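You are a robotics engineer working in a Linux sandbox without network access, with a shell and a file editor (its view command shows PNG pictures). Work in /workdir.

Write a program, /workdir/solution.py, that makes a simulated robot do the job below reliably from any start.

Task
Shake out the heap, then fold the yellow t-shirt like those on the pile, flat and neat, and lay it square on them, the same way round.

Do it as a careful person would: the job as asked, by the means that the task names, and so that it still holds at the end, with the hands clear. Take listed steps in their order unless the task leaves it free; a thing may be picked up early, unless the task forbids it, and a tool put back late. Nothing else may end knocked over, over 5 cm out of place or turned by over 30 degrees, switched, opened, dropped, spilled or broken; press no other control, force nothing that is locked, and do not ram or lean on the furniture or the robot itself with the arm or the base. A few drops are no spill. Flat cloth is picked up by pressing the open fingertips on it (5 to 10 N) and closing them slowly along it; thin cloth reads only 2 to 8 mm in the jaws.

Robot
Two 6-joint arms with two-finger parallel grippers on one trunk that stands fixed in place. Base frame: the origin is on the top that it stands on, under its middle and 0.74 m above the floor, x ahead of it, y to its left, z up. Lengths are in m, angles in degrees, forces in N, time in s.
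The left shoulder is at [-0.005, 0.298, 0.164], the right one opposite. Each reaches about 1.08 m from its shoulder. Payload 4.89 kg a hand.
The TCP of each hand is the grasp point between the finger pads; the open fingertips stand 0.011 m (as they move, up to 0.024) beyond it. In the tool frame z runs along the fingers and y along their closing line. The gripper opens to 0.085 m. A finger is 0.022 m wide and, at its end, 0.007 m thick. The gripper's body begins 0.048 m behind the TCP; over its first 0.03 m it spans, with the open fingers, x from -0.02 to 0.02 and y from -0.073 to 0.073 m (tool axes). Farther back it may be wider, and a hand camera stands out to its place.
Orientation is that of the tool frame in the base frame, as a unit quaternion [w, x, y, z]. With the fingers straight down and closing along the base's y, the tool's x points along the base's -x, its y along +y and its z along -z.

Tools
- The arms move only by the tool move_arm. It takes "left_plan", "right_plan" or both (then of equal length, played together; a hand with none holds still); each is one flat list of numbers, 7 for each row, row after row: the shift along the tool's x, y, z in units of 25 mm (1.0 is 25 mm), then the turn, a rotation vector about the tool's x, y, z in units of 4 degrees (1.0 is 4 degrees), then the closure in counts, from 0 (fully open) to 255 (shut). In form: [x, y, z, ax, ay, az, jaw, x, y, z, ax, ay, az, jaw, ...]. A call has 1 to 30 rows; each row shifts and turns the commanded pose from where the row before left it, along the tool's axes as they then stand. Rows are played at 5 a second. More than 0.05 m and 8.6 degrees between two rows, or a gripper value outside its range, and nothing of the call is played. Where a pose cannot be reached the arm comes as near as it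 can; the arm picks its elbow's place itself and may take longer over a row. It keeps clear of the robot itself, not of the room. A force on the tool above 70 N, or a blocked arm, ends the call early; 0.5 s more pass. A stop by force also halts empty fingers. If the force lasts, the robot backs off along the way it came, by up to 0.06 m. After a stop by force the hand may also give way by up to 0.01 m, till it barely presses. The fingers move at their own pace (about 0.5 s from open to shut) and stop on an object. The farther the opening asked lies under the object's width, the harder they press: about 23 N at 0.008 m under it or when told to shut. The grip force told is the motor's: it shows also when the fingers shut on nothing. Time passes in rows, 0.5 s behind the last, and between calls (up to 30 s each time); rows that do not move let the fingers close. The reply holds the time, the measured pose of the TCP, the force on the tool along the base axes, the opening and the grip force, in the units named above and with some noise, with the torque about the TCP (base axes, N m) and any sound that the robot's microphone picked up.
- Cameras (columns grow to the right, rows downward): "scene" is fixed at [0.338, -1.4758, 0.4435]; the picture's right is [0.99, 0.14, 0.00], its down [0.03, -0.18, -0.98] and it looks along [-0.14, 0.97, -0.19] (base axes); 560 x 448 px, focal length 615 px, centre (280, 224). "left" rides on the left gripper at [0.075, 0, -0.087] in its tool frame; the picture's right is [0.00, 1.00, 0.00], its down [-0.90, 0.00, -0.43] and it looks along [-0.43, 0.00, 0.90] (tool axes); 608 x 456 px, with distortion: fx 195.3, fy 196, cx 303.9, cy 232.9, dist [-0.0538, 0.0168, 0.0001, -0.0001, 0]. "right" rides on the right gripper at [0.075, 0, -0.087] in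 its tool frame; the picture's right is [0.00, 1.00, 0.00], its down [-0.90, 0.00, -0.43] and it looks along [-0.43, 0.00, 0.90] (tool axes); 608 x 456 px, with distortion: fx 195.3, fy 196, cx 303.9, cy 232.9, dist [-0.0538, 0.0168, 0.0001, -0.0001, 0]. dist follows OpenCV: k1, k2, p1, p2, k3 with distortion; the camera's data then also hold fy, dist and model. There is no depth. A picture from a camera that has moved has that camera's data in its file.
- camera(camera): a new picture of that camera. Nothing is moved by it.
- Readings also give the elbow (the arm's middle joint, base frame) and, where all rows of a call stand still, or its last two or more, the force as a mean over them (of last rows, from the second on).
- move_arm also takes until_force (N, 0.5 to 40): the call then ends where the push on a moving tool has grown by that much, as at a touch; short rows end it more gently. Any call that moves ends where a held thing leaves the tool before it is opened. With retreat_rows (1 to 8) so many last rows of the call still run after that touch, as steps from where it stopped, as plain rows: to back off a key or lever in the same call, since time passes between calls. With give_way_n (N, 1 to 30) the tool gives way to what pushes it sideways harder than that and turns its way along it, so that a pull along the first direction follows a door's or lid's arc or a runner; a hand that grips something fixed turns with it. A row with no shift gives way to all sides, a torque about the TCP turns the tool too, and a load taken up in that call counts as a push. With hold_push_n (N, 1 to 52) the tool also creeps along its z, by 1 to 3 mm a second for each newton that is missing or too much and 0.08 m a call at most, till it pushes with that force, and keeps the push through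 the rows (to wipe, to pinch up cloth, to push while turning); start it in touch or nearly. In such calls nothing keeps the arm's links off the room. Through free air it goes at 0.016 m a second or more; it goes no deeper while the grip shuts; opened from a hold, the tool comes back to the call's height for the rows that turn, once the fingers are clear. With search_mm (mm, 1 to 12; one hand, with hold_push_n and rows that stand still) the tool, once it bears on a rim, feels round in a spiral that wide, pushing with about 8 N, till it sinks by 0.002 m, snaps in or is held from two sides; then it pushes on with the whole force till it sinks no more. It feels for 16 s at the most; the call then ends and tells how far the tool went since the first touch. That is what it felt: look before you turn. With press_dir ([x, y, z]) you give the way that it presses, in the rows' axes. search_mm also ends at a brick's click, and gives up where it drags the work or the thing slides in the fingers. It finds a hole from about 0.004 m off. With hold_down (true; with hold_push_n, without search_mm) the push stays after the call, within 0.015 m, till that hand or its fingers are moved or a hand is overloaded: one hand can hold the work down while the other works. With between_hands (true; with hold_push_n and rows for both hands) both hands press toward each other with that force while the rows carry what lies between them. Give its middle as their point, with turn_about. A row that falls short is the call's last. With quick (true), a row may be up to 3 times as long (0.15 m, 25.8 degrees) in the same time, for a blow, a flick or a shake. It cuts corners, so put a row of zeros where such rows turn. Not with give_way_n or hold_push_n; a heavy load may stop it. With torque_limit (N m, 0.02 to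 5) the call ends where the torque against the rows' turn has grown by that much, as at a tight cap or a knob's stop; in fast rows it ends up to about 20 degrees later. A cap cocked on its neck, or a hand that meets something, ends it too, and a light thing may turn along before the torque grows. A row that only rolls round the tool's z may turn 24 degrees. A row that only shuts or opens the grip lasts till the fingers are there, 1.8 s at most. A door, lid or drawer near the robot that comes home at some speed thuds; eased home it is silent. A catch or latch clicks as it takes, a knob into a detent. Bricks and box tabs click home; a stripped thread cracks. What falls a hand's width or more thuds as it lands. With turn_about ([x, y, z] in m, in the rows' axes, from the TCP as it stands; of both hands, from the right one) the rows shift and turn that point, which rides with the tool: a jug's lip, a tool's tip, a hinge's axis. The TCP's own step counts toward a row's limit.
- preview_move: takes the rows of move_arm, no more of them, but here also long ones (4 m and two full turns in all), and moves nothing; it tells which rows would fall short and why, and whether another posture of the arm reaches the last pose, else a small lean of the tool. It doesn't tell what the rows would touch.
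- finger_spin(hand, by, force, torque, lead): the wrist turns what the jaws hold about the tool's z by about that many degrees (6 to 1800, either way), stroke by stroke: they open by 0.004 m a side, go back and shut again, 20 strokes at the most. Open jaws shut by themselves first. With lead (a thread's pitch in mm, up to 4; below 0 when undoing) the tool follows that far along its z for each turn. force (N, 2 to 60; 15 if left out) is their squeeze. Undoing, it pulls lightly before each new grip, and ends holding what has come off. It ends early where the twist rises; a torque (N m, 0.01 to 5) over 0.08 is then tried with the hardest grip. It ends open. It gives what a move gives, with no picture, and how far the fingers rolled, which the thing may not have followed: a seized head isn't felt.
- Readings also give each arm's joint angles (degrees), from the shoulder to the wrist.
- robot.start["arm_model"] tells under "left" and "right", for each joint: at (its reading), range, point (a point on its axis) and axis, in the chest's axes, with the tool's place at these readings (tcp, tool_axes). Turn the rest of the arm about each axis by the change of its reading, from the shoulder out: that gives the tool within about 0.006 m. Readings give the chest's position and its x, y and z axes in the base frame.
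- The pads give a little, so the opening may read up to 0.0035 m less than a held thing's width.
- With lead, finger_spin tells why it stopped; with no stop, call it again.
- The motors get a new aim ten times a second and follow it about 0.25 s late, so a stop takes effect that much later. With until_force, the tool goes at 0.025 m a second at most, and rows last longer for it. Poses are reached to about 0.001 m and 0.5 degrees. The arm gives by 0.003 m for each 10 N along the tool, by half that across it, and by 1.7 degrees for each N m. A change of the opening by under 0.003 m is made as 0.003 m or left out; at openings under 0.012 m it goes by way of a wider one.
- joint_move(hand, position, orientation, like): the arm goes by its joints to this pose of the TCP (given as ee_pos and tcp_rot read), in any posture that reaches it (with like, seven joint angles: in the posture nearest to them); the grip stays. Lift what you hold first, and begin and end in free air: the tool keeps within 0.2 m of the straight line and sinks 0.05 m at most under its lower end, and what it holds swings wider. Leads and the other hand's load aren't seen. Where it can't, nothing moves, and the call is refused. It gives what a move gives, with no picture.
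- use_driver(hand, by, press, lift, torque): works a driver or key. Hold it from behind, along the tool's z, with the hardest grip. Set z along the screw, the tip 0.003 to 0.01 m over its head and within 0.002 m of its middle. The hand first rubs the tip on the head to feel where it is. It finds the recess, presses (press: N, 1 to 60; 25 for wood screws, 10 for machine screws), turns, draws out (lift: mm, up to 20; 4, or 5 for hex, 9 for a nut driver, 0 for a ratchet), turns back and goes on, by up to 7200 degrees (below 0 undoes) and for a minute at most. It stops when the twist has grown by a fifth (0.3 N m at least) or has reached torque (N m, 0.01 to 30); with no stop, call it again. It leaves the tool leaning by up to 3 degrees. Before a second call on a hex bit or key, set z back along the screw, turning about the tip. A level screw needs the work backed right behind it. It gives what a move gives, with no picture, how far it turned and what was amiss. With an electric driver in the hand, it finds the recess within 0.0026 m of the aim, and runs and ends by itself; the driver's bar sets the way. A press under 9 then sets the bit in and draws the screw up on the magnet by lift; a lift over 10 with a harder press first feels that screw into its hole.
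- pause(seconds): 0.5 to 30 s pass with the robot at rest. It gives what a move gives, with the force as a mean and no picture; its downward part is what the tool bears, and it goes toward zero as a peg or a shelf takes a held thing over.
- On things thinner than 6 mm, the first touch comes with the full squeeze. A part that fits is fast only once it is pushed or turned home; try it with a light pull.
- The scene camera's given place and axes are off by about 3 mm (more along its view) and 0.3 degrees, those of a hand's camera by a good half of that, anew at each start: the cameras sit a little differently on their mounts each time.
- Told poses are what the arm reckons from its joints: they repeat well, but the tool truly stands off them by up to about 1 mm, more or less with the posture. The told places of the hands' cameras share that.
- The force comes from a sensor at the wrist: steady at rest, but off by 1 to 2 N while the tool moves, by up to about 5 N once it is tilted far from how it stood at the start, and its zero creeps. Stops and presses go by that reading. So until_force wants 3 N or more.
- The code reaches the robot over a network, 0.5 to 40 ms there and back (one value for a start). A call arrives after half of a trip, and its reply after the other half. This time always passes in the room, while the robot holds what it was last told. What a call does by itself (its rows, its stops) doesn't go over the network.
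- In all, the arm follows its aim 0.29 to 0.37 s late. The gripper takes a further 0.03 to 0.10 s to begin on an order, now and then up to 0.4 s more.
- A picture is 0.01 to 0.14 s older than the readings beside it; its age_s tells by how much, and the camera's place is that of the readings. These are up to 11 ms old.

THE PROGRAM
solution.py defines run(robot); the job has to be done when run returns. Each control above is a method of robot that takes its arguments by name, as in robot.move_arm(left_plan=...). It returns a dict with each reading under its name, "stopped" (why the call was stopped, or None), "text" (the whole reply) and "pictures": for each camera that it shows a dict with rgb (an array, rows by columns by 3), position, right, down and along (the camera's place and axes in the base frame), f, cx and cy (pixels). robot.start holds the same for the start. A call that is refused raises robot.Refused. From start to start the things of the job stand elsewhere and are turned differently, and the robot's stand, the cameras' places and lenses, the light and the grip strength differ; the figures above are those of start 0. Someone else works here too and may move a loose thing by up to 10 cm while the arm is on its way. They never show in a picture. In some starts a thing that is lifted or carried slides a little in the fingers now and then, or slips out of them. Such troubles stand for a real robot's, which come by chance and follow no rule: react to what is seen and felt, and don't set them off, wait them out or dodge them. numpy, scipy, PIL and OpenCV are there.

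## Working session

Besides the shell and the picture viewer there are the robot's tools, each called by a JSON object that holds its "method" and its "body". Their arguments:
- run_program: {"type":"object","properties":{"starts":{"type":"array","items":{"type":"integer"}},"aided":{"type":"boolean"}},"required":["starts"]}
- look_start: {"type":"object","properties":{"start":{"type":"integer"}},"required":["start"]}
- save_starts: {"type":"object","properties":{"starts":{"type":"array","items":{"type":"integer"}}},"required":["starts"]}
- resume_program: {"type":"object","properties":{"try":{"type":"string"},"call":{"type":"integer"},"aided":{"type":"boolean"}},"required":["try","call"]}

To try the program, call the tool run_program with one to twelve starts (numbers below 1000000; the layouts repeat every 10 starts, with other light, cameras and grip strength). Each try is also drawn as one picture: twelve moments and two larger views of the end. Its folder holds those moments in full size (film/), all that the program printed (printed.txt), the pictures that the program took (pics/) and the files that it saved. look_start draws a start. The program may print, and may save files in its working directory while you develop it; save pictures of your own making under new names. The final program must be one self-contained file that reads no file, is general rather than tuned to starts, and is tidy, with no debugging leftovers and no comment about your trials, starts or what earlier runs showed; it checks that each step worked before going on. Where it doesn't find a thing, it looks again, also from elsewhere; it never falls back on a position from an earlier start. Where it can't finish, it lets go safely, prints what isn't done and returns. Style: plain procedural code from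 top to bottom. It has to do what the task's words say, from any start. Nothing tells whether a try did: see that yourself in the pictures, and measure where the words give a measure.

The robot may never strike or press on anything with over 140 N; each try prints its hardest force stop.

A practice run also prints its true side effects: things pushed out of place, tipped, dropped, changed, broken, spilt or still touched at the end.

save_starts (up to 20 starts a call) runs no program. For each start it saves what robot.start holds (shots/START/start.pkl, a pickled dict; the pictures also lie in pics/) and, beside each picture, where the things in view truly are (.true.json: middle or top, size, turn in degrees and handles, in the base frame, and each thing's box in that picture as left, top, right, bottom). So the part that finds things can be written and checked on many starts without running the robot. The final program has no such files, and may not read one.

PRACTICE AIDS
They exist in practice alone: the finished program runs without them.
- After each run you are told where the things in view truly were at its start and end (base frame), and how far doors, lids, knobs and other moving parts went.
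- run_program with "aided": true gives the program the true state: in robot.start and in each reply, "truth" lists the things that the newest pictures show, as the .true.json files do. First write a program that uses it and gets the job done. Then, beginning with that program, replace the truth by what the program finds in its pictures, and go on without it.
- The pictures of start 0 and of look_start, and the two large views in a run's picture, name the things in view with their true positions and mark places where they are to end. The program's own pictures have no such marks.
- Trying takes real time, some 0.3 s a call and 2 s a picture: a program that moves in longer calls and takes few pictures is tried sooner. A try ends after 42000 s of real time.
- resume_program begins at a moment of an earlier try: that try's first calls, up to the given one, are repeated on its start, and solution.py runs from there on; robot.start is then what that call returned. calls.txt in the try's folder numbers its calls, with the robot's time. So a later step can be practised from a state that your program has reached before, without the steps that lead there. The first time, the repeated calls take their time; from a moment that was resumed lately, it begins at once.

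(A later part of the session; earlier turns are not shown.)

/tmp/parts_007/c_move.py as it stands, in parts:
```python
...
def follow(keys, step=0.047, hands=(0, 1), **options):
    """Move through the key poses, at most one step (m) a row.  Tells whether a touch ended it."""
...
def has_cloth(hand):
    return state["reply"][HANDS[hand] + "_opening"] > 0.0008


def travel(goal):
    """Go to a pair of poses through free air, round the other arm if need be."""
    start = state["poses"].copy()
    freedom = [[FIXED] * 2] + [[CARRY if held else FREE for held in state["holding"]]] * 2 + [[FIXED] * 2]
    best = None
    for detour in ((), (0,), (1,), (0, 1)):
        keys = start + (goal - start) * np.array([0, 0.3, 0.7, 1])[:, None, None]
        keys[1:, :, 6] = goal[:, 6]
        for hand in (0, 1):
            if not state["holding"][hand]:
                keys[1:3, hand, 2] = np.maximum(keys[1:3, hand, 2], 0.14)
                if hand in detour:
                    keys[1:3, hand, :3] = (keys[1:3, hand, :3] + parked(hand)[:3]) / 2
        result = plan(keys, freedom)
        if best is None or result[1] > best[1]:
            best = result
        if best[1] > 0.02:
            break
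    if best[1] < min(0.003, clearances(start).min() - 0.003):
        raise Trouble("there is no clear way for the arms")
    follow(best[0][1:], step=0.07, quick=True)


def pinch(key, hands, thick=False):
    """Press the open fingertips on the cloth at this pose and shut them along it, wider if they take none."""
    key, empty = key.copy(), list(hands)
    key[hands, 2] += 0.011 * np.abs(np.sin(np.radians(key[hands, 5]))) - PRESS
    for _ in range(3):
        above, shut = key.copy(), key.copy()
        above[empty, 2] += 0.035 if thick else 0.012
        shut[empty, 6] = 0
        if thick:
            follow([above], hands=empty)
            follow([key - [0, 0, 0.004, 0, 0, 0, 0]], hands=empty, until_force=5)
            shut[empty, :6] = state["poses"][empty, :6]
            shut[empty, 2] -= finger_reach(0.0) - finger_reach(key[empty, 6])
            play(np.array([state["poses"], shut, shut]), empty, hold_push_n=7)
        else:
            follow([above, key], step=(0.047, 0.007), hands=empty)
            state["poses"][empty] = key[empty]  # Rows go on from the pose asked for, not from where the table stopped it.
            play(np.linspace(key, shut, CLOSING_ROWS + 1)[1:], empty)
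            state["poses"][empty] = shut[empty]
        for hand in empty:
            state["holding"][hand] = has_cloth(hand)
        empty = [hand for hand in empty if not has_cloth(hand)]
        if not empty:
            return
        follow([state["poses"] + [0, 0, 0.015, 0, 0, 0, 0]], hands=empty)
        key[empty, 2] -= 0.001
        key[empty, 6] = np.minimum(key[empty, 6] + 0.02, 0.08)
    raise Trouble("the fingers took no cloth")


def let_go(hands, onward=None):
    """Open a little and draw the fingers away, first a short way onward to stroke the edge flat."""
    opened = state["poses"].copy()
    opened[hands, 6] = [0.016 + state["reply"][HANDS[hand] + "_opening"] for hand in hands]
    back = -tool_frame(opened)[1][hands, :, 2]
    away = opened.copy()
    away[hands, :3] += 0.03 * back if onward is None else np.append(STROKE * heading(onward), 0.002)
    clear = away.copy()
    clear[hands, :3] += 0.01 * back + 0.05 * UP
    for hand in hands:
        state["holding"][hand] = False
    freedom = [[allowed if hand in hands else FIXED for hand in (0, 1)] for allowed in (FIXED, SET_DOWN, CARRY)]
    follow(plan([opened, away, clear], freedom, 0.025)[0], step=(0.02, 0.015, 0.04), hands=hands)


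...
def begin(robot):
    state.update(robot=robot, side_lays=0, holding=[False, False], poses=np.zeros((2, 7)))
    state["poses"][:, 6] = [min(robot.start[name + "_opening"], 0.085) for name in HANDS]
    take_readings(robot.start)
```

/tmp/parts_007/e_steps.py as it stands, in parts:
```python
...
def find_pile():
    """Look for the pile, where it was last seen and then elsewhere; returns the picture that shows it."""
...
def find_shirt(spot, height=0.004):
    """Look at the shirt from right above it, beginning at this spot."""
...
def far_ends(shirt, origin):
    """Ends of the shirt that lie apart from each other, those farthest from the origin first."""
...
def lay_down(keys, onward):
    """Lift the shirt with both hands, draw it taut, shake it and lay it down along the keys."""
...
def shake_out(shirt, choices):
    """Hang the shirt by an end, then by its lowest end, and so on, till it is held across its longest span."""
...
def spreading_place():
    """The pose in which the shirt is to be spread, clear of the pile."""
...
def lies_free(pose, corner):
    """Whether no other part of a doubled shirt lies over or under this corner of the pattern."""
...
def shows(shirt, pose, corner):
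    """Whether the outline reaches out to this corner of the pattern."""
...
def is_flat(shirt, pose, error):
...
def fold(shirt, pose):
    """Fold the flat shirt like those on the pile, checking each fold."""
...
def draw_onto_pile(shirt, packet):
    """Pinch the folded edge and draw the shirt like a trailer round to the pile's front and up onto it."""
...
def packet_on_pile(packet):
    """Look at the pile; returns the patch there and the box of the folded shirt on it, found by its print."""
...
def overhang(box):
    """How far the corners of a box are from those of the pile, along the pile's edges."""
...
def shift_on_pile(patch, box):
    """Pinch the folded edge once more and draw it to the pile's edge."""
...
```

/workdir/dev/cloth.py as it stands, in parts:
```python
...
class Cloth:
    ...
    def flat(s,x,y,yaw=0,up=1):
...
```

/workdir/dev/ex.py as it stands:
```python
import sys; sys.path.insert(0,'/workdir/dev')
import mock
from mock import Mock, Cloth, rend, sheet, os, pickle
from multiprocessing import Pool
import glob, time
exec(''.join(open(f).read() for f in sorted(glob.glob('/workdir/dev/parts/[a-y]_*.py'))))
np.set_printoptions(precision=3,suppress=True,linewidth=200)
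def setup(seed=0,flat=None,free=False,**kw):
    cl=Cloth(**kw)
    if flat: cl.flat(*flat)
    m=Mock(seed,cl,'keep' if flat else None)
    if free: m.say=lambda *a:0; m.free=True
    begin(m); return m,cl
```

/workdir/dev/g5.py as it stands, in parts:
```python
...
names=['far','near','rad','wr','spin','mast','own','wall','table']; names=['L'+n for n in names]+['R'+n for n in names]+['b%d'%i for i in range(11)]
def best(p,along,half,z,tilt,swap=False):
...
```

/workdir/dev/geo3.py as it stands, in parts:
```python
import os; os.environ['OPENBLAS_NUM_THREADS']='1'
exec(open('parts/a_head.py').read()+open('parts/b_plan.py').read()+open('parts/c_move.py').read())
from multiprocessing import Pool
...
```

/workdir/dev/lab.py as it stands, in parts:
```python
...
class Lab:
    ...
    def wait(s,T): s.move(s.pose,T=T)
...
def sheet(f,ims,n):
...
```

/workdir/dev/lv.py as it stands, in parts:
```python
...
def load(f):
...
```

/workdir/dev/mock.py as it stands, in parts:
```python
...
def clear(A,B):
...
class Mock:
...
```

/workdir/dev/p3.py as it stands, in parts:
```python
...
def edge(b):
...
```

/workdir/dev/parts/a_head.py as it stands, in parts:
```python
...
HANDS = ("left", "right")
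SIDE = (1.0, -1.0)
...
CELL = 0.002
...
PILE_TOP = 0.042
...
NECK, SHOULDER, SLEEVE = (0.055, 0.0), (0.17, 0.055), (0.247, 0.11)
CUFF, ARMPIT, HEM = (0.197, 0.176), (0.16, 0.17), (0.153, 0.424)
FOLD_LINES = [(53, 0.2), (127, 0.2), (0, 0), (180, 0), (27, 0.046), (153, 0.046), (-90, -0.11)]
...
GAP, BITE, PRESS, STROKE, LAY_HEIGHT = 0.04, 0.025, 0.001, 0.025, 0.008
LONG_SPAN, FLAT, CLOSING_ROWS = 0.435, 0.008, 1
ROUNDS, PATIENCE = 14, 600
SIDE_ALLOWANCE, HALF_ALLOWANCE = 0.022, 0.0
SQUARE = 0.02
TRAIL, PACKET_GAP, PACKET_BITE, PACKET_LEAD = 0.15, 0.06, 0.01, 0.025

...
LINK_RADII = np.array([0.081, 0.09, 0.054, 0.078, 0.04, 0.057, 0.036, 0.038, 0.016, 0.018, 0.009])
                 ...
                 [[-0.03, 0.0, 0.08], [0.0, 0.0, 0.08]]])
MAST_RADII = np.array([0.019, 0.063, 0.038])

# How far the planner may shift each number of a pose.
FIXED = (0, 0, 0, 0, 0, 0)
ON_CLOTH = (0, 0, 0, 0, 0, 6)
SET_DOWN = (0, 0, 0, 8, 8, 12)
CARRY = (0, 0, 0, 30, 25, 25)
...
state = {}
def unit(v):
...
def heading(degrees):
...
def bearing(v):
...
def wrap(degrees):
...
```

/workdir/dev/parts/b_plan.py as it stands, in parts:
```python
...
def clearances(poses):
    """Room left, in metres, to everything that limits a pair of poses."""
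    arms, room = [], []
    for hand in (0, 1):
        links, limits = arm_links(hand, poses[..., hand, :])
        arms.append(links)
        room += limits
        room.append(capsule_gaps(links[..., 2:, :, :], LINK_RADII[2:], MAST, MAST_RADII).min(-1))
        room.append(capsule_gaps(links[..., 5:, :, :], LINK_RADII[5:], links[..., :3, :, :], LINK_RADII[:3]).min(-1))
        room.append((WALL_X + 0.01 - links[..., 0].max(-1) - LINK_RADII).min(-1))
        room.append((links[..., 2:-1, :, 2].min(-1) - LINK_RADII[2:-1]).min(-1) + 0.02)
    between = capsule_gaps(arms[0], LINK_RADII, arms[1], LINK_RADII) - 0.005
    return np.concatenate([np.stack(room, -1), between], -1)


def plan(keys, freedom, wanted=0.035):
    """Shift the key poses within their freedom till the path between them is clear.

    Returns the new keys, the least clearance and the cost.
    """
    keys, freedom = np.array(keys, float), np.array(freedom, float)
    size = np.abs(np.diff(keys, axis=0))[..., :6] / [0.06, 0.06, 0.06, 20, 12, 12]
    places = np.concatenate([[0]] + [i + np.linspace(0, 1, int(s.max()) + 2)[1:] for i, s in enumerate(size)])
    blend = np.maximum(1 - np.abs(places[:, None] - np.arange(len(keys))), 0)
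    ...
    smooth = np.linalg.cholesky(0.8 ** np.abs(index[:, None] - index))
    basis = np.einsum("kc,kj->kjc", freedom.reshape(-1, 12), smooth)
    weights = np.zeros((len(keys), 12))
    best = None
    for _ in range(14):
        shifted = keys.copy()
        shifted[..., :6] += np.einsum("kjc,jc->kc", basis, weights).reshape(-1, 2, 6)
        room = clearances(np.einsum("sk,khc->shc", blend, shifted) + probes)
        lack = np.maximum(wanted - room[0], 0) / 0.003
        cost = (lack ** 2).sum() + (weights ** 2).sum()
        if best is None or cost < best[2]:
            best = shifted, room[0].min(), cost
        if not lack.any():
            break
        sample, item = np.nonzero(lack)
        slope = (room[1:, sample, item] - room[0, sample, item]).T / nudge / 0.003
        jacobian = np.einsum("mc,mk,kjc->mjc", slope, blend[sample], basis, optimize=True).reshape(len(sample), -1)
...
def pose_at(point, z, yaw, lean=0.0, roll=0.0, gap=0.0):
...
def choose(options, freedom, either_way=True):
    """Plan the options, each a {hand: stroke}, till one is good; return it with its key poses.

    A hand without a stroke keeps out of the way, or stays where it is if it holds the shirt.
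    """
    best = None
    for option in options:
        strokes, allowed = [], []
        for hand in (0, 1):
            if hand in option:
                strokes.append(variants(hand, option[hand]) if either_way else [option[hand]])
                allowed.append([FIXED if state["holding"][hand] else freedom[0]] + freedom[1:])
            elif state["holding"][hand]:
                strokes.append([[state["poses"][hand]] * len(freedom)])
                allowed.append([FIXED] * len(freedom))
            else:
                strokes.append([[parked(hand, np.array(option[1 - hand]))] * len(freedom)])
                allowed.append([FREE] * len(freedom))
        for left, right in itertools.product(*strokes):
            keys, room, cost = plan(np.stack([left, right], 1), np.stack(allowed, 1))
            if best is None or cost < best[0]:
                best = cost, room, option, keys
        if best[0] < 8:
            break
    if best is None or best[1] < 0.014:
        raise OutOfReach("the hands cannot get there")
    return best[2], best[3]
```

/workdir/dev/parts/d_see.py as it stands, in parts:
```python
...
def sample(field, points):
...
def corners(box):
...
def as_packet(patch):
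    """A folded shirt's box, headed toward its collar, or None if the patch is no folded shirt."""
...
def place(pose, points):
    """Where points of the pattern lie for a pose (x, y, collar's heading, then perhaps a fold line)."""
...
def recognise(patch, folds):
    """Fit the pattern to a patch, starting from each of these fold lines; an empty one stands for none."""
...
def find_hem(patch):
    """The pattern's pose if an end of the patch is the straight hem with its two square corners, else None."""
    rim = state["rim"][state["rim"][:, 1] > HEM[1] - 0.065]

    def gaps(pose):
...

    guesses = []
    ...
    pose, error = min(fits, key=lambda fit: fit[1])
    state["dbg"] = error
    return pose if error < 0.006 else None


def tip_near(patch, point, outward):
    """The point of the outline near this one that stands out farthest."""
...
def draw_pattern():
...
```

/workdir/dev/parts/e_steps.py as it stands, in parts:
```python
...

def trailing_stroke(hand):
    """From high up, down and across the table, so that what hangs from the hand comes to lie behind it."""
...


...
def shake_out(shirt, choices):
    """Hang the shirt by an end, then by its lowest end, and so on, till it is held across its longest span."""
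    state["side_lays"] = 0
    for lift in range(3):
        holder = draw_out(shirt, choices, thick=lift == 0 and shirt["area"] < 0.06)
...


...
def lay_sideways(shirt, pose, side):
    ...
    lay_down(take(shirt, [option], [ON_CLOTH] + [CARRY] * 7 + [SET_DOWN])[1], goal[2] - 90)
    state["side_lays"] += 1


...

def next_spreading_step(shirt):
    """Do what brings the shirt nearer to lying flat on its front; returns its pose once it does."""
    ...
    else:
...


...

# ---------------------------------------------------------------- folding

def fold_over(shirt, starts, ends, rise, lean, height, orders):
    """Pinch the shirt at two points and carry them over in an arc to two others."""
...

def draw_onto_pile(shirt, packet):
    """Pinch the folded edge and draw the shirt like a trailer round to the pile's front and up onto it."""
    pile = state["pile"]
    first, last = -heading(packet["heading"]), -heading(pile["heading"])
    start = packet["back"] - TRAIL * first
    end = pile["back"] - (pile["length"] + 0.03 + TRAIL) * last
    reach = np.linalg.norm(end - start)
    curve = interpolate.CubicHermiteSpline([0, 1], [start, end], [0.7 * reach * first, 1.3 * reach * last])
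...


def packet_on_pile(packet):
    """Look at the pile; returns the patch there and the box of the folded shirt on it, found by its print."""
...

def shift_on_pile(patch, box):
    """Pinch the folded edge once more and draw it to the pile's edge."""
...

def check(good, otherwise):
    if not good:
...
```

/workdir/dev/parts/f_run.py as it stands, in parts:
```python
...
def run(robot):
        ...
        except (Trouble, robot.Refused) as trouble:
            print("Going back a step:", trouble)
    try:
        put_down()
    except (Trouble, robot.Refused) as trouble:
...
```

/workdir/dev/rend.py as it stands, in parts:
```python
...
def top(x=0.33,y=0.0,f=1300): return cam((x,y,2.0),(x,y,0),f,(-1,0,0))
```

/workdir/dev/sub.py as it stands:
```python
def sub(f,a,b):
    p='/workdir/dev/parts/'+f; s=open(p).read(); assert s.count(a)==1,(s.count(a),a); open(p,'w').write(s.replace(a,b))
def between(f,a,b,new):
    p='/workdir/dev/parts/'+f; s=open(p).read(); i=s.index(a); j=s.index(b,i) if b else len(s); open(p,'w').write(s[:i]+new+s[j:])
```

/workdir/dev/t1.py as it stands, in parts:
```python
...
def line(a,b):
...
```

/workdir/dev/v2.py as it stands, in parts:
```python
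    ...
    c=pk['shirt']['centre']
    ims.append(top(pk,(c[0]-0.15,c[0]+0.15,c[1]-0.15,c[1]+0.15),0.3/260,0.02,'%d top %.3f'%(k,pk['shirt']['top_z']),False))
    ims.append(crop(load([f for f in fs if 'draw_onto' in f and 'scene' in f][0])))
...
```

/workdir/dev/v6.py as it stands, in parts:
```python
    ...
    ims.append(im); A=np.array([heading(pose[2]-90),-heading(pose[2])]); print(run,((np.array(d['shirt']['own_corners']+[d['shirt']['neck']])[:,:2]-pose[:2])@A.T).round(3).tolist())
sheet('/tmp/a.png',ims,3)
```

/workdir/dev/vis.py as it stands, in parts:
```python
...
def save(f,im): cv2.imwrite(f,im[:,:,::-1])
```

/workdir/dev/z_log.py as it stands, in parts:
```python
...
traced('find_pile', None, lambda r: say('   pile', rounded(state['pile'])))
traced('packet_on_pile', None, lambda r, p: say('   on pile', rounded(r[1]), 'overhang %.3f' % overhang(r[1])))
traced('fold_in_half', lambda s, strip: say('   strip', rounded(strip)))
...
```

```bash
cd /workdir/dev; cat > /tmp/ed.py <<'EOF'
from sub import *
sub('d_see.py','''    state["dbg"] = error
    return pose if error < 0.006 else None''','''    return pose if error < 0.0048 else None''')
sub('a_head.py','''LONG_SPAN, FLAT, CLOSING_ROWS = 0.435, 0.008, 1
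ROUNDS, PATIENCE = 14, 600
SIDE_ALLOWANCE, HALF_ALLOWANCE = 0.022, 0.0
SQUARE = 0.02
TRAIL, PACKET_GAP, PACKET_BITE, PACKET_LEAD = 0.15, 0.06, 0.01, 0.025''','''LONG_SPAN, DRAPE = 0.435, 0.2
ROUNDS, PATIENCE = 18, 700
SIDE_ALLOWANCE, HALF_ALLOWANCE = 0.022, 0.026
SQUARE = 0.016
TRAIL, PACKET_GAP, PACKET_BITE, PACKET_LEAD, PACKET_LANE, PACKET_STROKE = 0.15, 0.06, 0.01, 0.02, 0.065, 0.0''')
sub('c_move.py','''_opening"] > 0.0008''','''_opening"] and''') if 0 else 0
sub('c_move.py','''    return state["reply"][HANDS[hand] + "_opening"] > 0.0008''','''    return 0.0008 < state["reply"][HANDS[hand] + "_opening"] < 0.03''')
sub('c_move.py','np.linspace(key, shut, CLOSING_ROWS + 1)[1:]','np.linspace(key, shut, 4)[1:]')
sub('c_move.py','''def let_go(hands, onward=None):''','''def let_go(hands, onward=None, stroke=STROKE):''')
sub('c_move.py','''np.append(STROKE * heading(onward), 0.002)''','''np.append(stroke * heading(onward), 0.002)''')
sub('c_move.py','side_lays=0,','lays=[], setbacks=0,')
sub('e_steps.py','''    state["side_lays"] = 0
''','''    state["lays"] = []
''')
sub('e_steps.py','''    state["side_lays"] += 1
''','''    state["lays"].append("side")


def lay_by_hem(shirt, pose, face_up):
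    """Hang the shirt by its hem and lay it on its front.  A drape the other way first sets the sleeves trailing."""
    goal, upward = spreading_place(), heading(pose[2])
    grips = []
    for side in SIDE:
        outward = side * heading(pose[2] - 90)
        corner = tip_near(shirt, place(pose, [(side * HEM[0], HEM[1])])[0], unit(outward - upward))
        grips.append(corner - 0.017 * outward + (BITE - GAP / 2) * upward)
    path = [(0.5, DRAPE, 0.47), (0.75, DRAPE, 0.46), (1, DRAPE, 0.42), (1, 0, 0.42 - DRAPE), (1, -0.03, 0.44), (1, -0.03, 0.4),
            (1, 0.06, 0.31), (1, 0.18, 0.21), (1, 0.33, 0.088), (1, HEM[1] - BITE, LAY_HEIGHT)]
    route = [(share, place(goal, [(0, down)])[0], z) for share, down, z in path]
    route.insert(0, (0.25, (np.mean(grips, 0) + route[0][1]) / 2, 0.32))
    options = []
    for order in (-1, 1) if face_up else (1, -1):
        starts = grips[::order]
        first = 90 + wrap(pose[2] - 90 * order - 90)
        last = goal[2] + 90 * order * (1 if face_up else -1)
        option = {}
        for hand, (start, side) in enumerate(zip(starts, SIDE)):
            option[hand] = [pose_at(start, 0, first, gap=GAP), pose_at(start + 0.03 * upward, 0.1, first)]
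            for share, middle, z in route:
                turn = first + share * (last - first)
                option[hand].append(pose_at(middle + side * (HEM[0] - 0.017) * heading(turn), z, turn))
        options.append(option)
    lay_down(take(shirt, options, [ON_CLOTH] + [CARRY] * 11 + [SET_DOWN])[1], goal[2] + 180)
    state["lays"].append("hem")
''')
between('e_steps.py','def next_spreading_step','\n\n# ---------------------------------------------------------------- folding','''def is_flat(shirt, pose):
    """Whether the outline is the pattern's.  The sleeves end up inside, so each further lay asks less of them."""
    gaps = sample(shirt["distance"], place(pose, state["rim"]))
    body = np.abs(state["rim"][:, 0]) <= ARMPIT[0]
    return (np.sqrt(np.mean(gaps[body] ** 2)) < 0.005 and gaps[body].max() < 0.02
            and gaps[~body].max() < 0.03 + 0.015 * state["lays"].count("hem"))


def ways_to_lay(shirt, pose, error, face_up):
    """The lays that the shirt's outline allows, the most promising first, and the free corners."""
    tips = [np.array(corner) * [side, 1] for corner in (SLEEVE, HEM) for side in (1, -1)]
    if error < (0.035 if state["lays"] else 0.016):
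        free = [shows(shirt, pose, tip) for tip in tips]
    else:
        pose, error = recognise(shirt, FOLD_LINES)
        free = [error < 0.0115 and lies_free(pose, tip) for tip in tips]
    sides = [side for i, side in enumerate((1, -1)) if free[i] and free[i + 2]]
    ways = [(lay_sideways, pose, side) for side in (sides[::-1] if face_up else sides)]
    hem = find_hem(shirt)
    if hem is not None:
        ways.insert(len(ways) if state["lays"][-1:] == ["hem"] and not face_up else 0, (lay_by_hem, hem, face_up))
    return ways, [tip_near(shirt, tip, unit(tip - shirt["centre"])) for tip in place(pose, tips)[free]]


def next_spreading_step(shirt):
    """Do what brings the shirt nearer to lying flat on its front; returns its pose once it does."""
    pose, error = recognise(shirt, [()])
    goal = spreading_place()
    face_up = len(shirt["red"]) * CELL ** 2 > 0.0008
    placed = np.linalg.norm(pose[:2] - goal[:2]) < 0.07 and abs(wrap(pose[2] - goal[2])) < 15
    if placed and not face_up and is_flat(shirt, pose):
        return pose
    ways, ends = ways_to_lay(shirt, pose, error, face_up)
    for lay, *how in ways if len(state["lays"]) < 6 else []:
        try:
            return lay(shirt, *how)
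        except OutOfReach:
            pass
    ends += third_corner(shirt) + far_ends(shirt, shirt["centre"])
    choices = [(hand, end) for end in ends for hand in (0, 1)]
    shake_out(shirt, np.roll(np.array(choices, object), -state["setbacks"], 0))
''')
sub('e_steps.py','''def trailing_stroke(''','''def third_corner(shirt):
    """If the shirt lies doubled between two far ends, the corner that stands off from that line."""
    first = far_ends(shirt, shirt["centre"])[0]
    span = far_ends(shirt, first)[0] - first
    off = np.abs((shirt["outline"] - first) @ heading(bearing(span) + 90))
    return [shirt["outline"][off.argmax()]] if np.linalg.norm(span) > 0.4 and off.max() > 0.1 else []


def trailing_stroke(''')
between('e_steps.py','def draw_onto_pile','def packet_on_pile','''def draw_onto_pile(patch, packet, approach):
    """Pinch the folded edge near its corners, and draw it by way of the approach over the pile to its back edge.

    The approach is a list of (middle of the edge, the collar's heading, height), the first of them on the shirt.
    """
    pile = state["pile"]
    onward = heading(pile["heading"])
    end = pile["centre"] + (PACKET_LEAD - packet["length"] / 2) * onward
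    route = approach + [(end + short * onward, pile["heading"], PILE_TOP + above)
                        for short, above in ((0.2, 0.035), (0.11, 0.03), (0.04, 0.024), (0, 0.012))]
    leans = [0] + [15] * (len(route) - 4) + [10, 0, 0]
    option = {hand: [pose_at(middle + side * PACKET_LANE * heading(way + 90), z, way + 90, -lean, gap=PACKET_GAP)
                     for (middle, way, z), lean in zip(route, leans)] for hand, side in enumerate(SIDE)}
    freedom = [(0, 0, 0, 3, 3, 6)] + [(0, 0, 0, 8, 20, 20)] * (len(route) - 1)
    hands, keys = take(patch, [option], freedom, thick=True)
    follow(keys, step=0.035)
    let_go(hands, pile["heading"] + 180 if PACKET_STROKE else None, PACKET_STROKE)


def round_to_pile(packet):
    """The way on which the shirt follows its folded edge like a trailer, round to the pile's front."""
    pile = state["pile"]
    first, last = -heading(packet["heading"]), -heading(pile["heading"])
    start = packet["back"] - TRAIL * first
    end = pile["back"] - (pile["length"] + 0.03 + TRAIL) * last
    reach = np.linalg.norm(end - start)
    curve = interpolate.CubicHermiteSpline([0, 1], [start, end], [0.7 * reach * first, 1.3 * reach * last])
    phases = np.linspace(0, 1, 10)
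    ways = np.degrees(np.unwrap([np.radians(bearing(-way)) for way in curve(phases, 1)]))
    points = curve(phases) + (TRAIL - PACKET_BITE) * unit(curve(phases, 1))
    return list(zip(points, ways, [0] + [0.025] * 7 + [0.035, 0.07]))


def off_the_pile(box):
    """The way on which the shirt is lifted off the pile by its folded edge and laid down before it."""
    pile = state["pile"]
    start, onward = box["back"] + PACKET_BITE * heading(box["heading"]), heading(pile["heading"])
    path = ((0.06, 0.18), (0.17, 0.3), (0.43, 0.29), (0.43, 0.22), (0.33, 0.13), (0.25, 0.08))
    return [(start, box["heading"], PILE_TOP)] + [(pile["back"] + ahead * onward, pile["heading"], z) for ahead, z in path]


''')
between('e_steps.py','def shift_on_pile','def check','')
sub('f_run.py','''    draw_onto_pile(shirt, packet)
    for _ in range(3):
        patch, box = packet_on_pile(packet)
        if overhang(box) < SQUARE:
            state["undone"] = None
            return
        shift_on_pile(patch, box)''','''    draw_onto_pile(shirt, packet, round_to_pile(packet))
    for _ in range(3):
        patch, box = packet_on_pile(packet)
        if overhang(box) < SQUARE:
            state["undone"] = None
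            return
        draw_onto_pile(patch, box, off_the_pile(box))''')
sub('f_run.py','''            print("Going back a step:", trouble)
''','''            print("Going back a step:", trouble)
            state["setbacks"] += 1
''')
EOF
python - < /tmp/ed.py; cat > t10.py <<'EOF'
from ex import *
import ex
from g5 import piles,names
draw_pattern()
def attempt(f,*a):
    got=[]
    def take(shirt,options,freedom,thick=False):
        t=time.time(); res=[]; P=ex.plan
        def plan(*a,**k): r=P(*a,**k); res.append((round(r[1],3),round(r[2]))); return r
        ex.plan=plan
        try: o,keys=choose(options,freedom)
        except OutOfReach: keys=None
        ex.plan=P; got.append((keys,res,time.time()-t)); raise KeyError
    ex.take=take
    try: f(*a)
    except KeyError: pass
    return got[0]
def fresh(p):
    state.update(holding=[False,False],poses=np.zeros((2,7)),lays=[],setbacks=0,pile=dict(centre=p[:2]+0.004*heading(p[2]),heading=p[2],length=0.213,width=0.177,back=p[:2]-0.102*heading(p[2])))
def one(p):
    fresh(p); g=spreading_place(); pk=dict(heading=g[2]-180,back=place(g,[(0,0.225)])[0],length=0.218,width=0.184)
    keys,res,dt=attempt(draw_onto_pile,None,pk,round_to_pile(pk)); s='%s goal %s %s %.1fs'%(p,g,res,dt)
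    if keys is not None: s+='\n    first %s mid %s last %s %s'%(keys[0,:,3:6].round().ravel(),keys[9,:,3:6].round().ravel(),keys[-1,:,3:6].round().ravel(),names[clearances(keys[-1]).argmin()])
    keys,res,dt=attempt(draw_onto_pile,None,state['pile'],off_the_pile(state['pile'])); s+='\n    again %s'%res
    print(s,flush=True)
if __name__=='__main__': Pool(2).map(one,list(piles))
EOF
time python t10.py
```

```text
[ 0.09   0.182 -5.   ] goal [  0.365   0.11  102.   ] [(np.float64(0.034), 15), (np.float64(0.015), 218), (np.float64(0.035), 8), (np.float64(0.034), 45)] 1.5s
    first [-167.   -0.   -0.   12.    2.   -2.] mid [-93.  11.  13.  87.   5.  -8.] last [-97.  14.  25.  90.  29.  -9.] Rmast
    again [(np.float64(0.02), 182), (np.float64(0.008), 567), (np.float64(0.02), 140), (np.float64(0.027), 148)]
[ 0.099  0.179 13.   ] goal [  0.365   0.11  102.   ] [(np.float64(0.019), 44), (np.float64(0.002), 465), (np.float64(0.031), 15), (np.float64(0.027), 210)] 2.1s
    first [-167.   -2.   -1.   12.    1.   -4.] mid [-75.   7.  13. 102.   3. -15.] last [-77.  10.  16. 100.  25.   1.] Rmast
    again [(np.float64(0.019), 112), (np.float64(0.007), 457), (np.float64(0.019), 57), (np.float64(0.022), 92)]
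[ 0.097  0.211 12.   ] goal [  0.365   0.11  102.   ] [(np.float64(0.031), 23), (np.float64(-0.015), 853), (np.float64(0.03), 22), (np.float64(-0.007), 622)] 1.7s
    first [-167.   -2.   -0.   12.    2.   -3.] mid [-77.   3.  17. 101.  -4. -17.] last [-84.  15.  26. 102.  11. -16.] Lown
    again [(np.float64(0.027), 64), (np.float64(0.002), 451), (np.float64(0.03), 60), (np.float64(0.015), 267)]
[ 0.109  0.188 -3.   ] goal [  0.365   0.11  102.   ] [(np.float64(0.034), 23), (np.float64(0.026), 190), (np.float64(0.034), 10), (np.float64(0.032), 62)] 2.0s
    first [-167.   -0.   -0.   12.    2.   -1.] mid [-90.  11.  13.  88.   4.  -8.] last [-94.  11.  29.  90.  21. -16.] Rmast
    again [(np.float64(0.025), 115), (np.float64(0.014), 361), (np.float64(0.03), 86), (np.float64(0.027), 126)]
[ 0.117  0.197 18.   ] goal [  0.365   0.11  102.   ] [(np.float64(0.03), 19), (np.float64(0.008), 443), (np.float64(0.03), 19), (np.float64(0.029), 232)] 1.7s
    first [-166.   -1.   -1.   12.    2.   -2.] mid [-68.   4.  12. 109.  -1. -15.] last [-75.  11.  20. 109.   9. -12.] Lown
    again [(np.float64(0.022), 70), (np.float64(0.01), 244), (np.float64(0.029), 35), (np.float64(0.027), 118)]
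[0.123 0.176 9.   ] goal [  0.365   0.11  102.   ] [(np.float64(0.023), 24), (np.float64(0.021), 215), (np.float64(0.032), 12), (np.float64(0.032), 75)] 1.7s
    first [-166.   -1.   -0.   12.    2.   -3.] mid [-76.   7.   9.  97.  -4. -16.] last [-80.   6.  20.  94.  12. -12.] Rmast
    again [(np.float64(0.023), 64), (np.float64(0.013), 238), (np.float64(0.025), 39), (np.float64(0.026), 98)]
[ 0.122  0.216 14.   ] goal [  0.365   0.11  102.   ] [(np.float64(0.032), 18), (np.float64(-0.005), 675), (np.float64(0.028), 29), (np.float64(0.002), 550)] 2.3s
    first [ 13.   1.   6.  12.  -1. -12.] mid [106.  -3. -13. 106.  -4. -32.] last [ 97.  -3. -17. 105.  11. -35.] Lown
    again [(np.float64(0.026), 56), (np.float64(0.012), 262), (np.float64(0.029), 66), (np.float64(0.006), 468)]
[ 0.123  0.204 -3.   ] goal [  0.365   0.11  102.   ] [(np.float64(0.029), 45), (np.float64(0.022), 209), (np.float64(0.033), 15), (np.float64(0.019), 220)] 2.2s
    first [-167.   -1.   -0.   12.    2.   -3.] mid [-92.  11.  13.  89.  -1. -17.] last [-98.  16.  35.  90.  17. -23.] Lown
    again [(np.float64(0.025), 125), (np.float64(0.006), 831), (np.float64(0.022), 127), (np.float64(0.001), 476)]
[  0.125   0.206 -17.   ] goal [  0.365   0.11  102.   ] [(np.float64(-0.091), 1970), (np.float64(0.024), 220), (np.float64(0.024), 36), (np.float64(0.011), 181)] 1.9s
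    first [-167.    0.   -0.   12.    2.   -2.] mid [-106.   16.   17.   76.   -4.  -19.] last [-113.   -3.   38.   87.   35.  -32.] Lown
    again [(np.float64(-0.011), 1131), (np.float64(-0.053), 3610), (np.float64(-0.086), 2902), (np.float64(-0.034), 1476)]
[  0.148   0.191 -21.   ] goal [  0.365   0.11  102.   ] [(np.float64(0.019), 82), (np.float64(0.024), 175), (np.float64(0.026), 45), (np.float64(0.032), 42)] 1.7s
    first [-166.   -1.  -12.  190.    0.    6.] mid [-113.    1.  -13.  232.   27.   10.] last [-127.  -60.   25.  234.  -22.   19.] Lown
    again [(np.float64(-0.004), 721), (np.float64(-0.002), 909), (np.float64(0.019), 179), (np.float64(0.007), 565)]
[  0.13    0.205 -17.   ] goal [  0.365   0.11  102.   ] [(np.float64(0.025), 52), (np.float64(0.023), 220), (np.float64(0.023), 42), (np.float64(0.026), 101)] 2.0s
    first [-167.    0.   -1.   12.    1.   -1.] mid [-103.   15.   13.   74.   -9.  -12.] last [-109.   13.   40.   83.   26.  -25.] b7
    again [(np.float64(-0.091), 2791), (np.float64(-0.062), 4090), (np.float64(0.002), 504), (np.float64(-0.04), 2035)]
[  0.151   0.176 -15.   ] goal [  0.365   0.11  102.   ] [(np.float64(0.034), 15), (np.float64(0.028), 116), (np.float64(-0.003), 199), (np.float64(0.027), 55)] 1.9s
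    first [ 13.   1.   7.  12.  -0. -12.] mid [ 76. -14.  -6.  77.  -4. -24.] last [ 75. -10. -23.  80.  30. -37.] Lown
    again [(np.float64(0.022), 149), (np.float64(0.018), 324), (np.float64(0.022), 107), (np.float64(0.014), 230)]
[  0.085   0.22  -20.   ] goal [  0.365   0.11  102.   ] [(np.float64(-0.016), 692), (np.float64(-0.094), 7334), (np.float64(-0.023), 873), (np.float64(-0.034), 1475)] 1.8s
    again [(np.float64(-0.077), 5508), (np.float64(-0.103), 12594), (np.float64(-0.042), 3296), (np.float64(-0.09), 9076)]
[ 0.085  0.17  20.   ] goal [  0.365   0.11  102.   ] [(np.float64(0.022), 44), (np.float64(-0.011), 661), (np.float64(0.023), 56), (np.float64(0.02), 290)] 2.4s
    first [ 12.   2.   6.  12.   0. -12.] mid [109.  -1. -13. 110.  10. -32.] last [100.   9.  -6. 111.  66. -11.] Rmast
    again [(np.float64(0.005), 262), (np.float64(-0.003), 780), (np.float64(0.007), 133), (np.float64(0.008), 156)]
real	0m32.526s
user	0m55.428s
sys	0m0.248s
```

```bash
cd /workdir/dev; cat > /tmp/ed.py <<'EOF'
from sub import *
sub('b_plan.py','MAST, MAST_RADII).min(-1))','MAST, MAST_RADII).min(-1) + 0.018)')
sub('b_plan.py','LINK_RADII[:3]).min(-1))','LINK_RADII[:3]).min(-1) + 0.018)')
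sub('b_plan.py','arms[1], LINK_RADII) - 0.005','arms[1], LINK_RADII) + 0.006')
sub('b_plan.py','best[1] < 0.014','best[1] < 0.02')
sub('b_plan.py','''    """Room left, in metres, to everything that limits a pair of poses."""''','''    """Room left, in metres, to everything that limits a pair of poses; more is counted where less will do."""''')
sub('c_move.py','if best[1] > 0.02:','if best[1] > 0.028:')
sub('c_move.py','min(0.003, clearances(start).min() - 0.003)','min(0.012, clearances(start).min() - 0.005)')
sub('c_move.py','freedom, 0.025)[0]','freedom)[0]')
sub('b_plan.py','def plan(keys, freedom, wanted=0.035):','def plan(keys, freedom):')
sub('b_plan.py','np.maximum(wanted - room[0], 0)','np.maximum(ROOM - room[0], 0)')
sub('a_head.py','MAST_RADII = np.array([0.019, 0.063, 0.038])\n','MAST_RADII = np.array([0.019, 0.063, 0.038])\nROOM = 0.035\n')
sub('a_head.py','0.02, 0.065, 0.0','0.02, (0.055, -0.065), 0.0')
sub('e_steps.py','middle + side * PACKET_LANE * heading','middle + lane * heading')
sub('e_steps.py','leans)] for hand, side in enumerate(SIDE)}','leans)] for hand, lane in enumerate(PACKET_LANE)}')
sub('e_steps.py','((0.06, 0.18), (0.17, 0.3),','((0.07, 0.13), (0.2, 0.28),')
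EOF
python - < /tmp/ed.py; sed -i 's/res.append((round(r\[1\],3),round(r\[2\])))/res.append((round(float(r[1]),3),round(r[2])))/' t10.py; time python t10.py
```

```text
[ 0.09   0.182 -5.   ] goal [  0.365   0.11  102.   ] [(0.034, 10), (0.023, 105), (0.035, 4), (0.034, 34)] 1.6s
    first [-167.   -0.   -0.   12.    2.   -1.] mid [-92.  10.   9.  85.   0.  -4.] last [-95.   9.  17.  86.  16.  -3.] Lown
    again [(0.026, 92), (0.017, 170), (0.027, 48), (0.031, 69)]
[ 0.099  0.179 13.   ] goal [  0.365   0.11  102.   ] [(0.034, 7), (0.022, 282), (0.033, 8), (0.03, 126)] 1.9s
    first [ 12.   1.   7.  12.  -0. -10.] mid [104.  -0.  -3. 103. -13. -19.] last [104.   7.  -7. 103.   1. -22.] b8
    again [(0.03, 28), (0.024, 108), (0.034, 7), (0.031, 27)]
[ 0.097  0.211 12.   ] goal [  0.365   0.11  102.   ] [(0.034, 11), (0.021, 266), (0.032, 15), (0.026, 188)] 2.1s
    first [ 13.   1.   6.  12.  -0. -11.] mid [107.  -1.  -8. 102.  -9. -24.] last [103.   4. -12. 102.   3. -28.] Lnear
    again [(0.03, 35), (0.028, 78), (0.032, 25), (0.031, 61)]
[ 0.109  0.188 -3.   ] goal [  0.365   0.11  102.   ] [(0.034, 9), (0.027, 100), (0.035, 6), (0.034, 42)] 2.1s
    first [-167.   -0.   -0.   12.    2.   -1.] mid [-89.  11.   9.  87.  -0.  -5.] last [-93.   8.  19.  87.  11. -10.] Lown
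    again [(0.025, 62), (0.026, 115), (0.031, 33), (0.03, 79)]
[ 0.117  0.197 18.   ] goal [  0.365   0.11  102.   ] [(0.034, 9), (0.024, 261), (0.035, 10), (0.029, 204)] 2.0s
    first [ 13.   1.   7.  12.  -0. -11.] mid [110.  -1.  -5. 109. -11. -21.] last [109.   6.  -9. 108.  -0. -24.] b8
    again [(0.03, 27), (0.027, 74), (0.033, 10), (0.032, 36)]
[0.123 0.176 9.   ] goal [  0.365   0.11  102.   ] [(0.034, 7), (0.022, 167), (0.035, 9), (0.029, 82)] 2.3s
    first [ 12.   1.   7.  12.   0. -11.] mid [100.  -5.   1.  99. -16. -16.] last [100.   7.  -7.  99.  -5. -20.] Rmast
    again [(0.03, 20), (0.028, 68), (0.033, 7), (0.031, 34)]
[ 0.122  0.216 14.   ] goal [  0.365   0.11  102.   ] [(0.034, 10), (0.025, 245), (0.032, 19), (0.021, 249)] 1.7s
    first [ 13.   1.   7.  12.  -0. -11.] mid [107.  -2.  -6. 104. -10. -24.] last [106.   1. -12. 104.   2. -29.] Lnear
    again [(0.03, 33), (0.029, 64), (0.032, 29), (0.028, 76)]
[ 0.123  0.204 -3.   ] goal [  0.365   0.11  102.   ] [(0.034, 11), (0.028, 108), (0.034, 10), (0.029, 60)] 2.1s
    first [-167.   -1.   -0.   12.    2.   -1.] mid [-90.  12.   9.  87.   2.  -8.] last [-94.   9.  25.  87.  13. -15.] Lown
    again [(0.026, 67), (0.027, 126), (0.031, 42), (0.025, 127)]
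[  0.125   0.206 -17.   ] goal [  0.365   0.11  102.   ] [(0.011, 102), (0.027, 116), (0.032, 10), (0.025, 76)] 1.3s
    first [-167.   -0.   -0.   12.    1.   -1.] mid [-104.   14.    7.   71.   -8.   -7.] last [-107.    2.   29.   70.   23.  -22.] Lown
    again [(-0.068, 1654), (-0.001, 660), (0.027, 98), (0.017, 280)]
[  0.13    0.205 -17.   ] goal [  0.365   0.11  102.   ] [(0.03, 49), (0.028, 119), (0.034, 8), (0.024, 67)] 1.3s
    first [-167.    0.   -0.   12.    1.   -1.] mid [-103.   16.   11.   72.   -4.   -6.] last [-106.    6.   30.   71.   21.  -21.] Lown
    again [(0.013, 236), (0.004, 484), (0.028, 79), (0.022, 262)]
[  0.148   0.191 -21.   ] goal [  0.365   0.11  102.   ] [(0.033, 16), (0.025, 115), (0.019, 126), (0.028, 30)] 1.7s
    first [ 12.   1.   7.  12.  -0. -11.] mid [ 73.   3.  -2.  67. -16. -15.] last [ 77.  45. -23.  64.  12. -19.] Rmast
    again [(0.012, 234), (0.014, 333), (0.03, 51), (0.026, 201)]
[  0.151   0.176 -15.   ] goal [  0.365   0.11  102.   ] [(0.034, 9), (0.029, 74), (0.035, 6), (0.033, 30)] 1.7s
    first [-166.   -0.   -0.   12.    2.   -1.] mid [-100.   10.    5.   75.   -4.   -4.] last [-102.  -12.   19.   75.    4.  -13.] Rmast
    again [(0.022, 78), (0.026, 142), (0.031, 22), (0.03, 88)]
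[  0.085   0.22  -20.   ] goal [  0.365   0.11  102.   ] [(0.004, 206), (-0.048, 1353), (-0.071, 1482), (-0.012, 363)] 1.7s
    again [(-0.003, 869), (-0.059, 4443), (-0.013, 980), (-0.023, 2011)]
[ 0.085  0.17  20.   ] goal [  0.365   0.11  102.   ] [(0.025, 30), (0.022, 278), (0.033, 12), (0.029, 134)] 2.0s
    first [-167.   -1.   -0.   12.    2.   -1.] mid [-65.   1.   9. 111.  11.  -4.] last [-68.  -1.  10. 108.  23.   3.] b7
    again [(0.02, 93), (0.015, 209), (0.022, 28), (0.021, 47)]
real	0m28.599s
user	0m50.709s
sys	0m0.255s
```

```bash
cd /workdir/dev; cat > /tmp/ed.py <<'EOF'
from sub import *
between('e_steps.py','    leans = [0] + [15]','    follow(keys, step=0.035)','''    leans = [0] + [15] * (len(route) - 4) + [10, 0, 0]
    freedom = [(0, 0, 0, 3, 3, 3)] + [(0, 0, 0, 8, 20, 20)] * (len(route) - 1)

    def strokes(lanes):
        return [{hand: [pose_at(middle + lane * heading(way + 90), z, way + 90, -lean, gap=PACKET_GAP)
                        for (middle, way, z), lean in zip(route, leans)] for hand, lane in lanes.items()}]

    try:
        hands, keys = take(patch, strokes(dict(enumerate(PACKET_LANE))), freedom, thick=True)
    except OutOfReach:
        hands, keys = take(patch, strokes({1: 0.0}), freedom, thick=True)
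''')
EOF
python - < /tmp/ed.py; sed -n 1,200p rend.py | grep -n "def " ; cat > t11.py <<'EOF'
from ex import *
import ex,sys
G=vars(ex)
def quiet(m):
    say=m.say; m.say=lambda k,v:say(k,v) if k.startswith(('reach','press','FORCE','table','wall')) else 0
def shot(m,c,label):
    m.wait(0.3); im=m.shot(rend.top(c[0],c[1],3500)); cv2.putText(im,label,(5,30),0,0.9,(0,0,0),2); return im
def packet_state(B,seed):
    f='/tmp/packet_%g_%d.npy'%(B,seed)
    if not os.path.exists(f):
        m,cl=setup(seed,B=B,dt=0.001,flat=(0.3,0,0,-1)); quiet(m); draw_pattern(); X=cl.X.copy(); cl.flat(0.408,-0.095,102,-1); find_pile(); sh=find_shirt((0.41,-0.1)); pose,e=recognise(sh,[()]); print(pose,e,len(sh['red']))
        G['check']=lambda good,t:good or print('CHECK',t); sh=fold(sh,pose); print(as_packet(sh)); np.save(f,cl.X)
    return np.load(f)
def one(a):
    B,seed,kw=a; X=packet_state(B,seed); G.update(kw); cl=Cloth(B=B,dt=0.001); m=Mock(seed,cl,X); quiet(m); state.clear(); begin(m); draw_pattern(); find_pile(); sh=find_shirt((0.42,-0.2),0.012); pk=as_packet(sh)
    ims=[shot(m,pk['centre'],'top %.3f'%cl.X[:,2].max())]; route=round_to_pile(pk)
    for i in range(2):
        draw_onto_pile(sh,pk,route); ims.append(shot(m,m.pile,'top %.3f'%cl.X[:,2].max())); sh,pk=packet_on_pile(pk); route=off_the_pile(pk)
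        Q=(cl.X[:,:2]-m.pile[:2])@np.array([heading(m.pile[2]),heading(m.pile[2]+90)]).T
        print(a,i,'overhang %.3f'%overhang(pk),'seen',pk['centre']-state['pile']['centre'],round(pk['heading']-state['pile']['heading'],1),'true',Q.min(0),Q.max(0),flush=True)
    return ims
if __name__=='__main__':
    R=Pool(2).map(one,[(8e-6,0,{}),(8e-6,1,{}),(8e-6,0,dict(PACKET_STROKE=0.02)),(8e-6,1,dict(PACKET_GAP=0.045,PACKET_BITE=0.008))],1); sheet('/tmp/a.png',sum(R,[]),6,0.4)
EOF
time python t11.py
```

```text
7:def draw(n:int):
34:def raster(pic,X,F):
40:def texture(uv,front,T):
45:def normals(X,F):
47:def tube(a,b,r,n=10,m=5):
54:def render(pic,cl,pile=None,tubes=(),rng=None,X=None):
83:def cam(pos,target,f=500,up=(0,0,1)):
86:def top(x=0.33,y=0.0,f=1300): return cam((x,y,2.0),(x,y,0),f,(-1,0,0))
[  0.365   0.102 101.941] 0.00514933 0
{'heading': np.float64(-80.9754678252098), 'back': array([ 0.431, -0.144]), 'length': np.float64(0.2321258273307134), 'width': np.float64(0.17115551727748254), 'centre': array([ 0.449, -0.258]), 'ragged': np.float64(0.010281172558986196), 'fill': np.float64(0.9713660446953997), 'print': (array([ 0.434, -0.245]), np.float64(-81.47488488968696))}
(8e-06, 0, {}) 0 overhang 0.093 seen [-0.072 -0.016] 4.7 true [-0.187 -0.104] [0.053 0.098]
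(8e-06, 0, {}) 1 overhang 0.099 seen [-0.072 -0.037] 8.8 true [-0.15  -0.166] [0.054 0.113]
[  0.362   0.099 102.215] 0.0052333507 0
{'heading': np.float64(99.03944702257435), 'back': array([ 0.47 , -0.413]), 'length': np.float64(0.24332558101750296), 'width': np.float64(0.17079642831109373), 'centre': array([ 0.451, -0.292]), 'ragged': np.float64(0.025678138671762232), 'fill': np.float64(1.00531435069801), 'print': (array([ 0.446, -0.3  ]), np.float64(98.8297484644242))}
CHECK the folded shirt is not to be seen on the pile
(8e-06, 0, {'PACKET_STROKE': 0.02}) 0 overhang 0.091 seen [-0.074 -0.007] 2.4 true [-0.186 -0.093] [0.049 0.106]
(8e-06, 0, {'PACKET_STROKE': 0.02}) 1 overhang 0.098 seen [-0.081 -0.041] -1.5 true [-0.142 -0.192] [0.054 0.142]
CHECK the folded shirt is not to be seen on the pilemultiprocessing.pool.RemoteTraceback: 
"""
Traceback (most recent call last):
  File "/workdir/dev/t11.py", line 18, in one
    draw_onto_pile(sh,pk,route); ims.append(shot(m,m.pile,'top %.3f'%cl.X[:,2].max())); sh,pk=packet_on_pile(pk); route=off_the_pile(pk)
                                                                                              ~~~~~~~~~~~~~~^^^^
  File "<string>", line 1024, in packet_on_pile
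IndexError: list index out of range
"""

The above exception was the direct cause of the following exception:

Traceback (most recent call last):
  File "/workdir/dev/t11.py", line 23, in <module>
    R=Pool(2).map(one,[(8e-6,0,{}),(8e-6,1,{}),(8e-6,0,dict(PACKET_STROKE=0.02)),(8e-6,1,dict(PACKET_GAP=0.045,PACKET_BITE=0.008))],1); sheet('/tmp/a.png',sum(R,[]),6,0.4)
IndexError: list index out of range

real	2m49.855s
user	5m19.:00s
sys	0m2.169s
```

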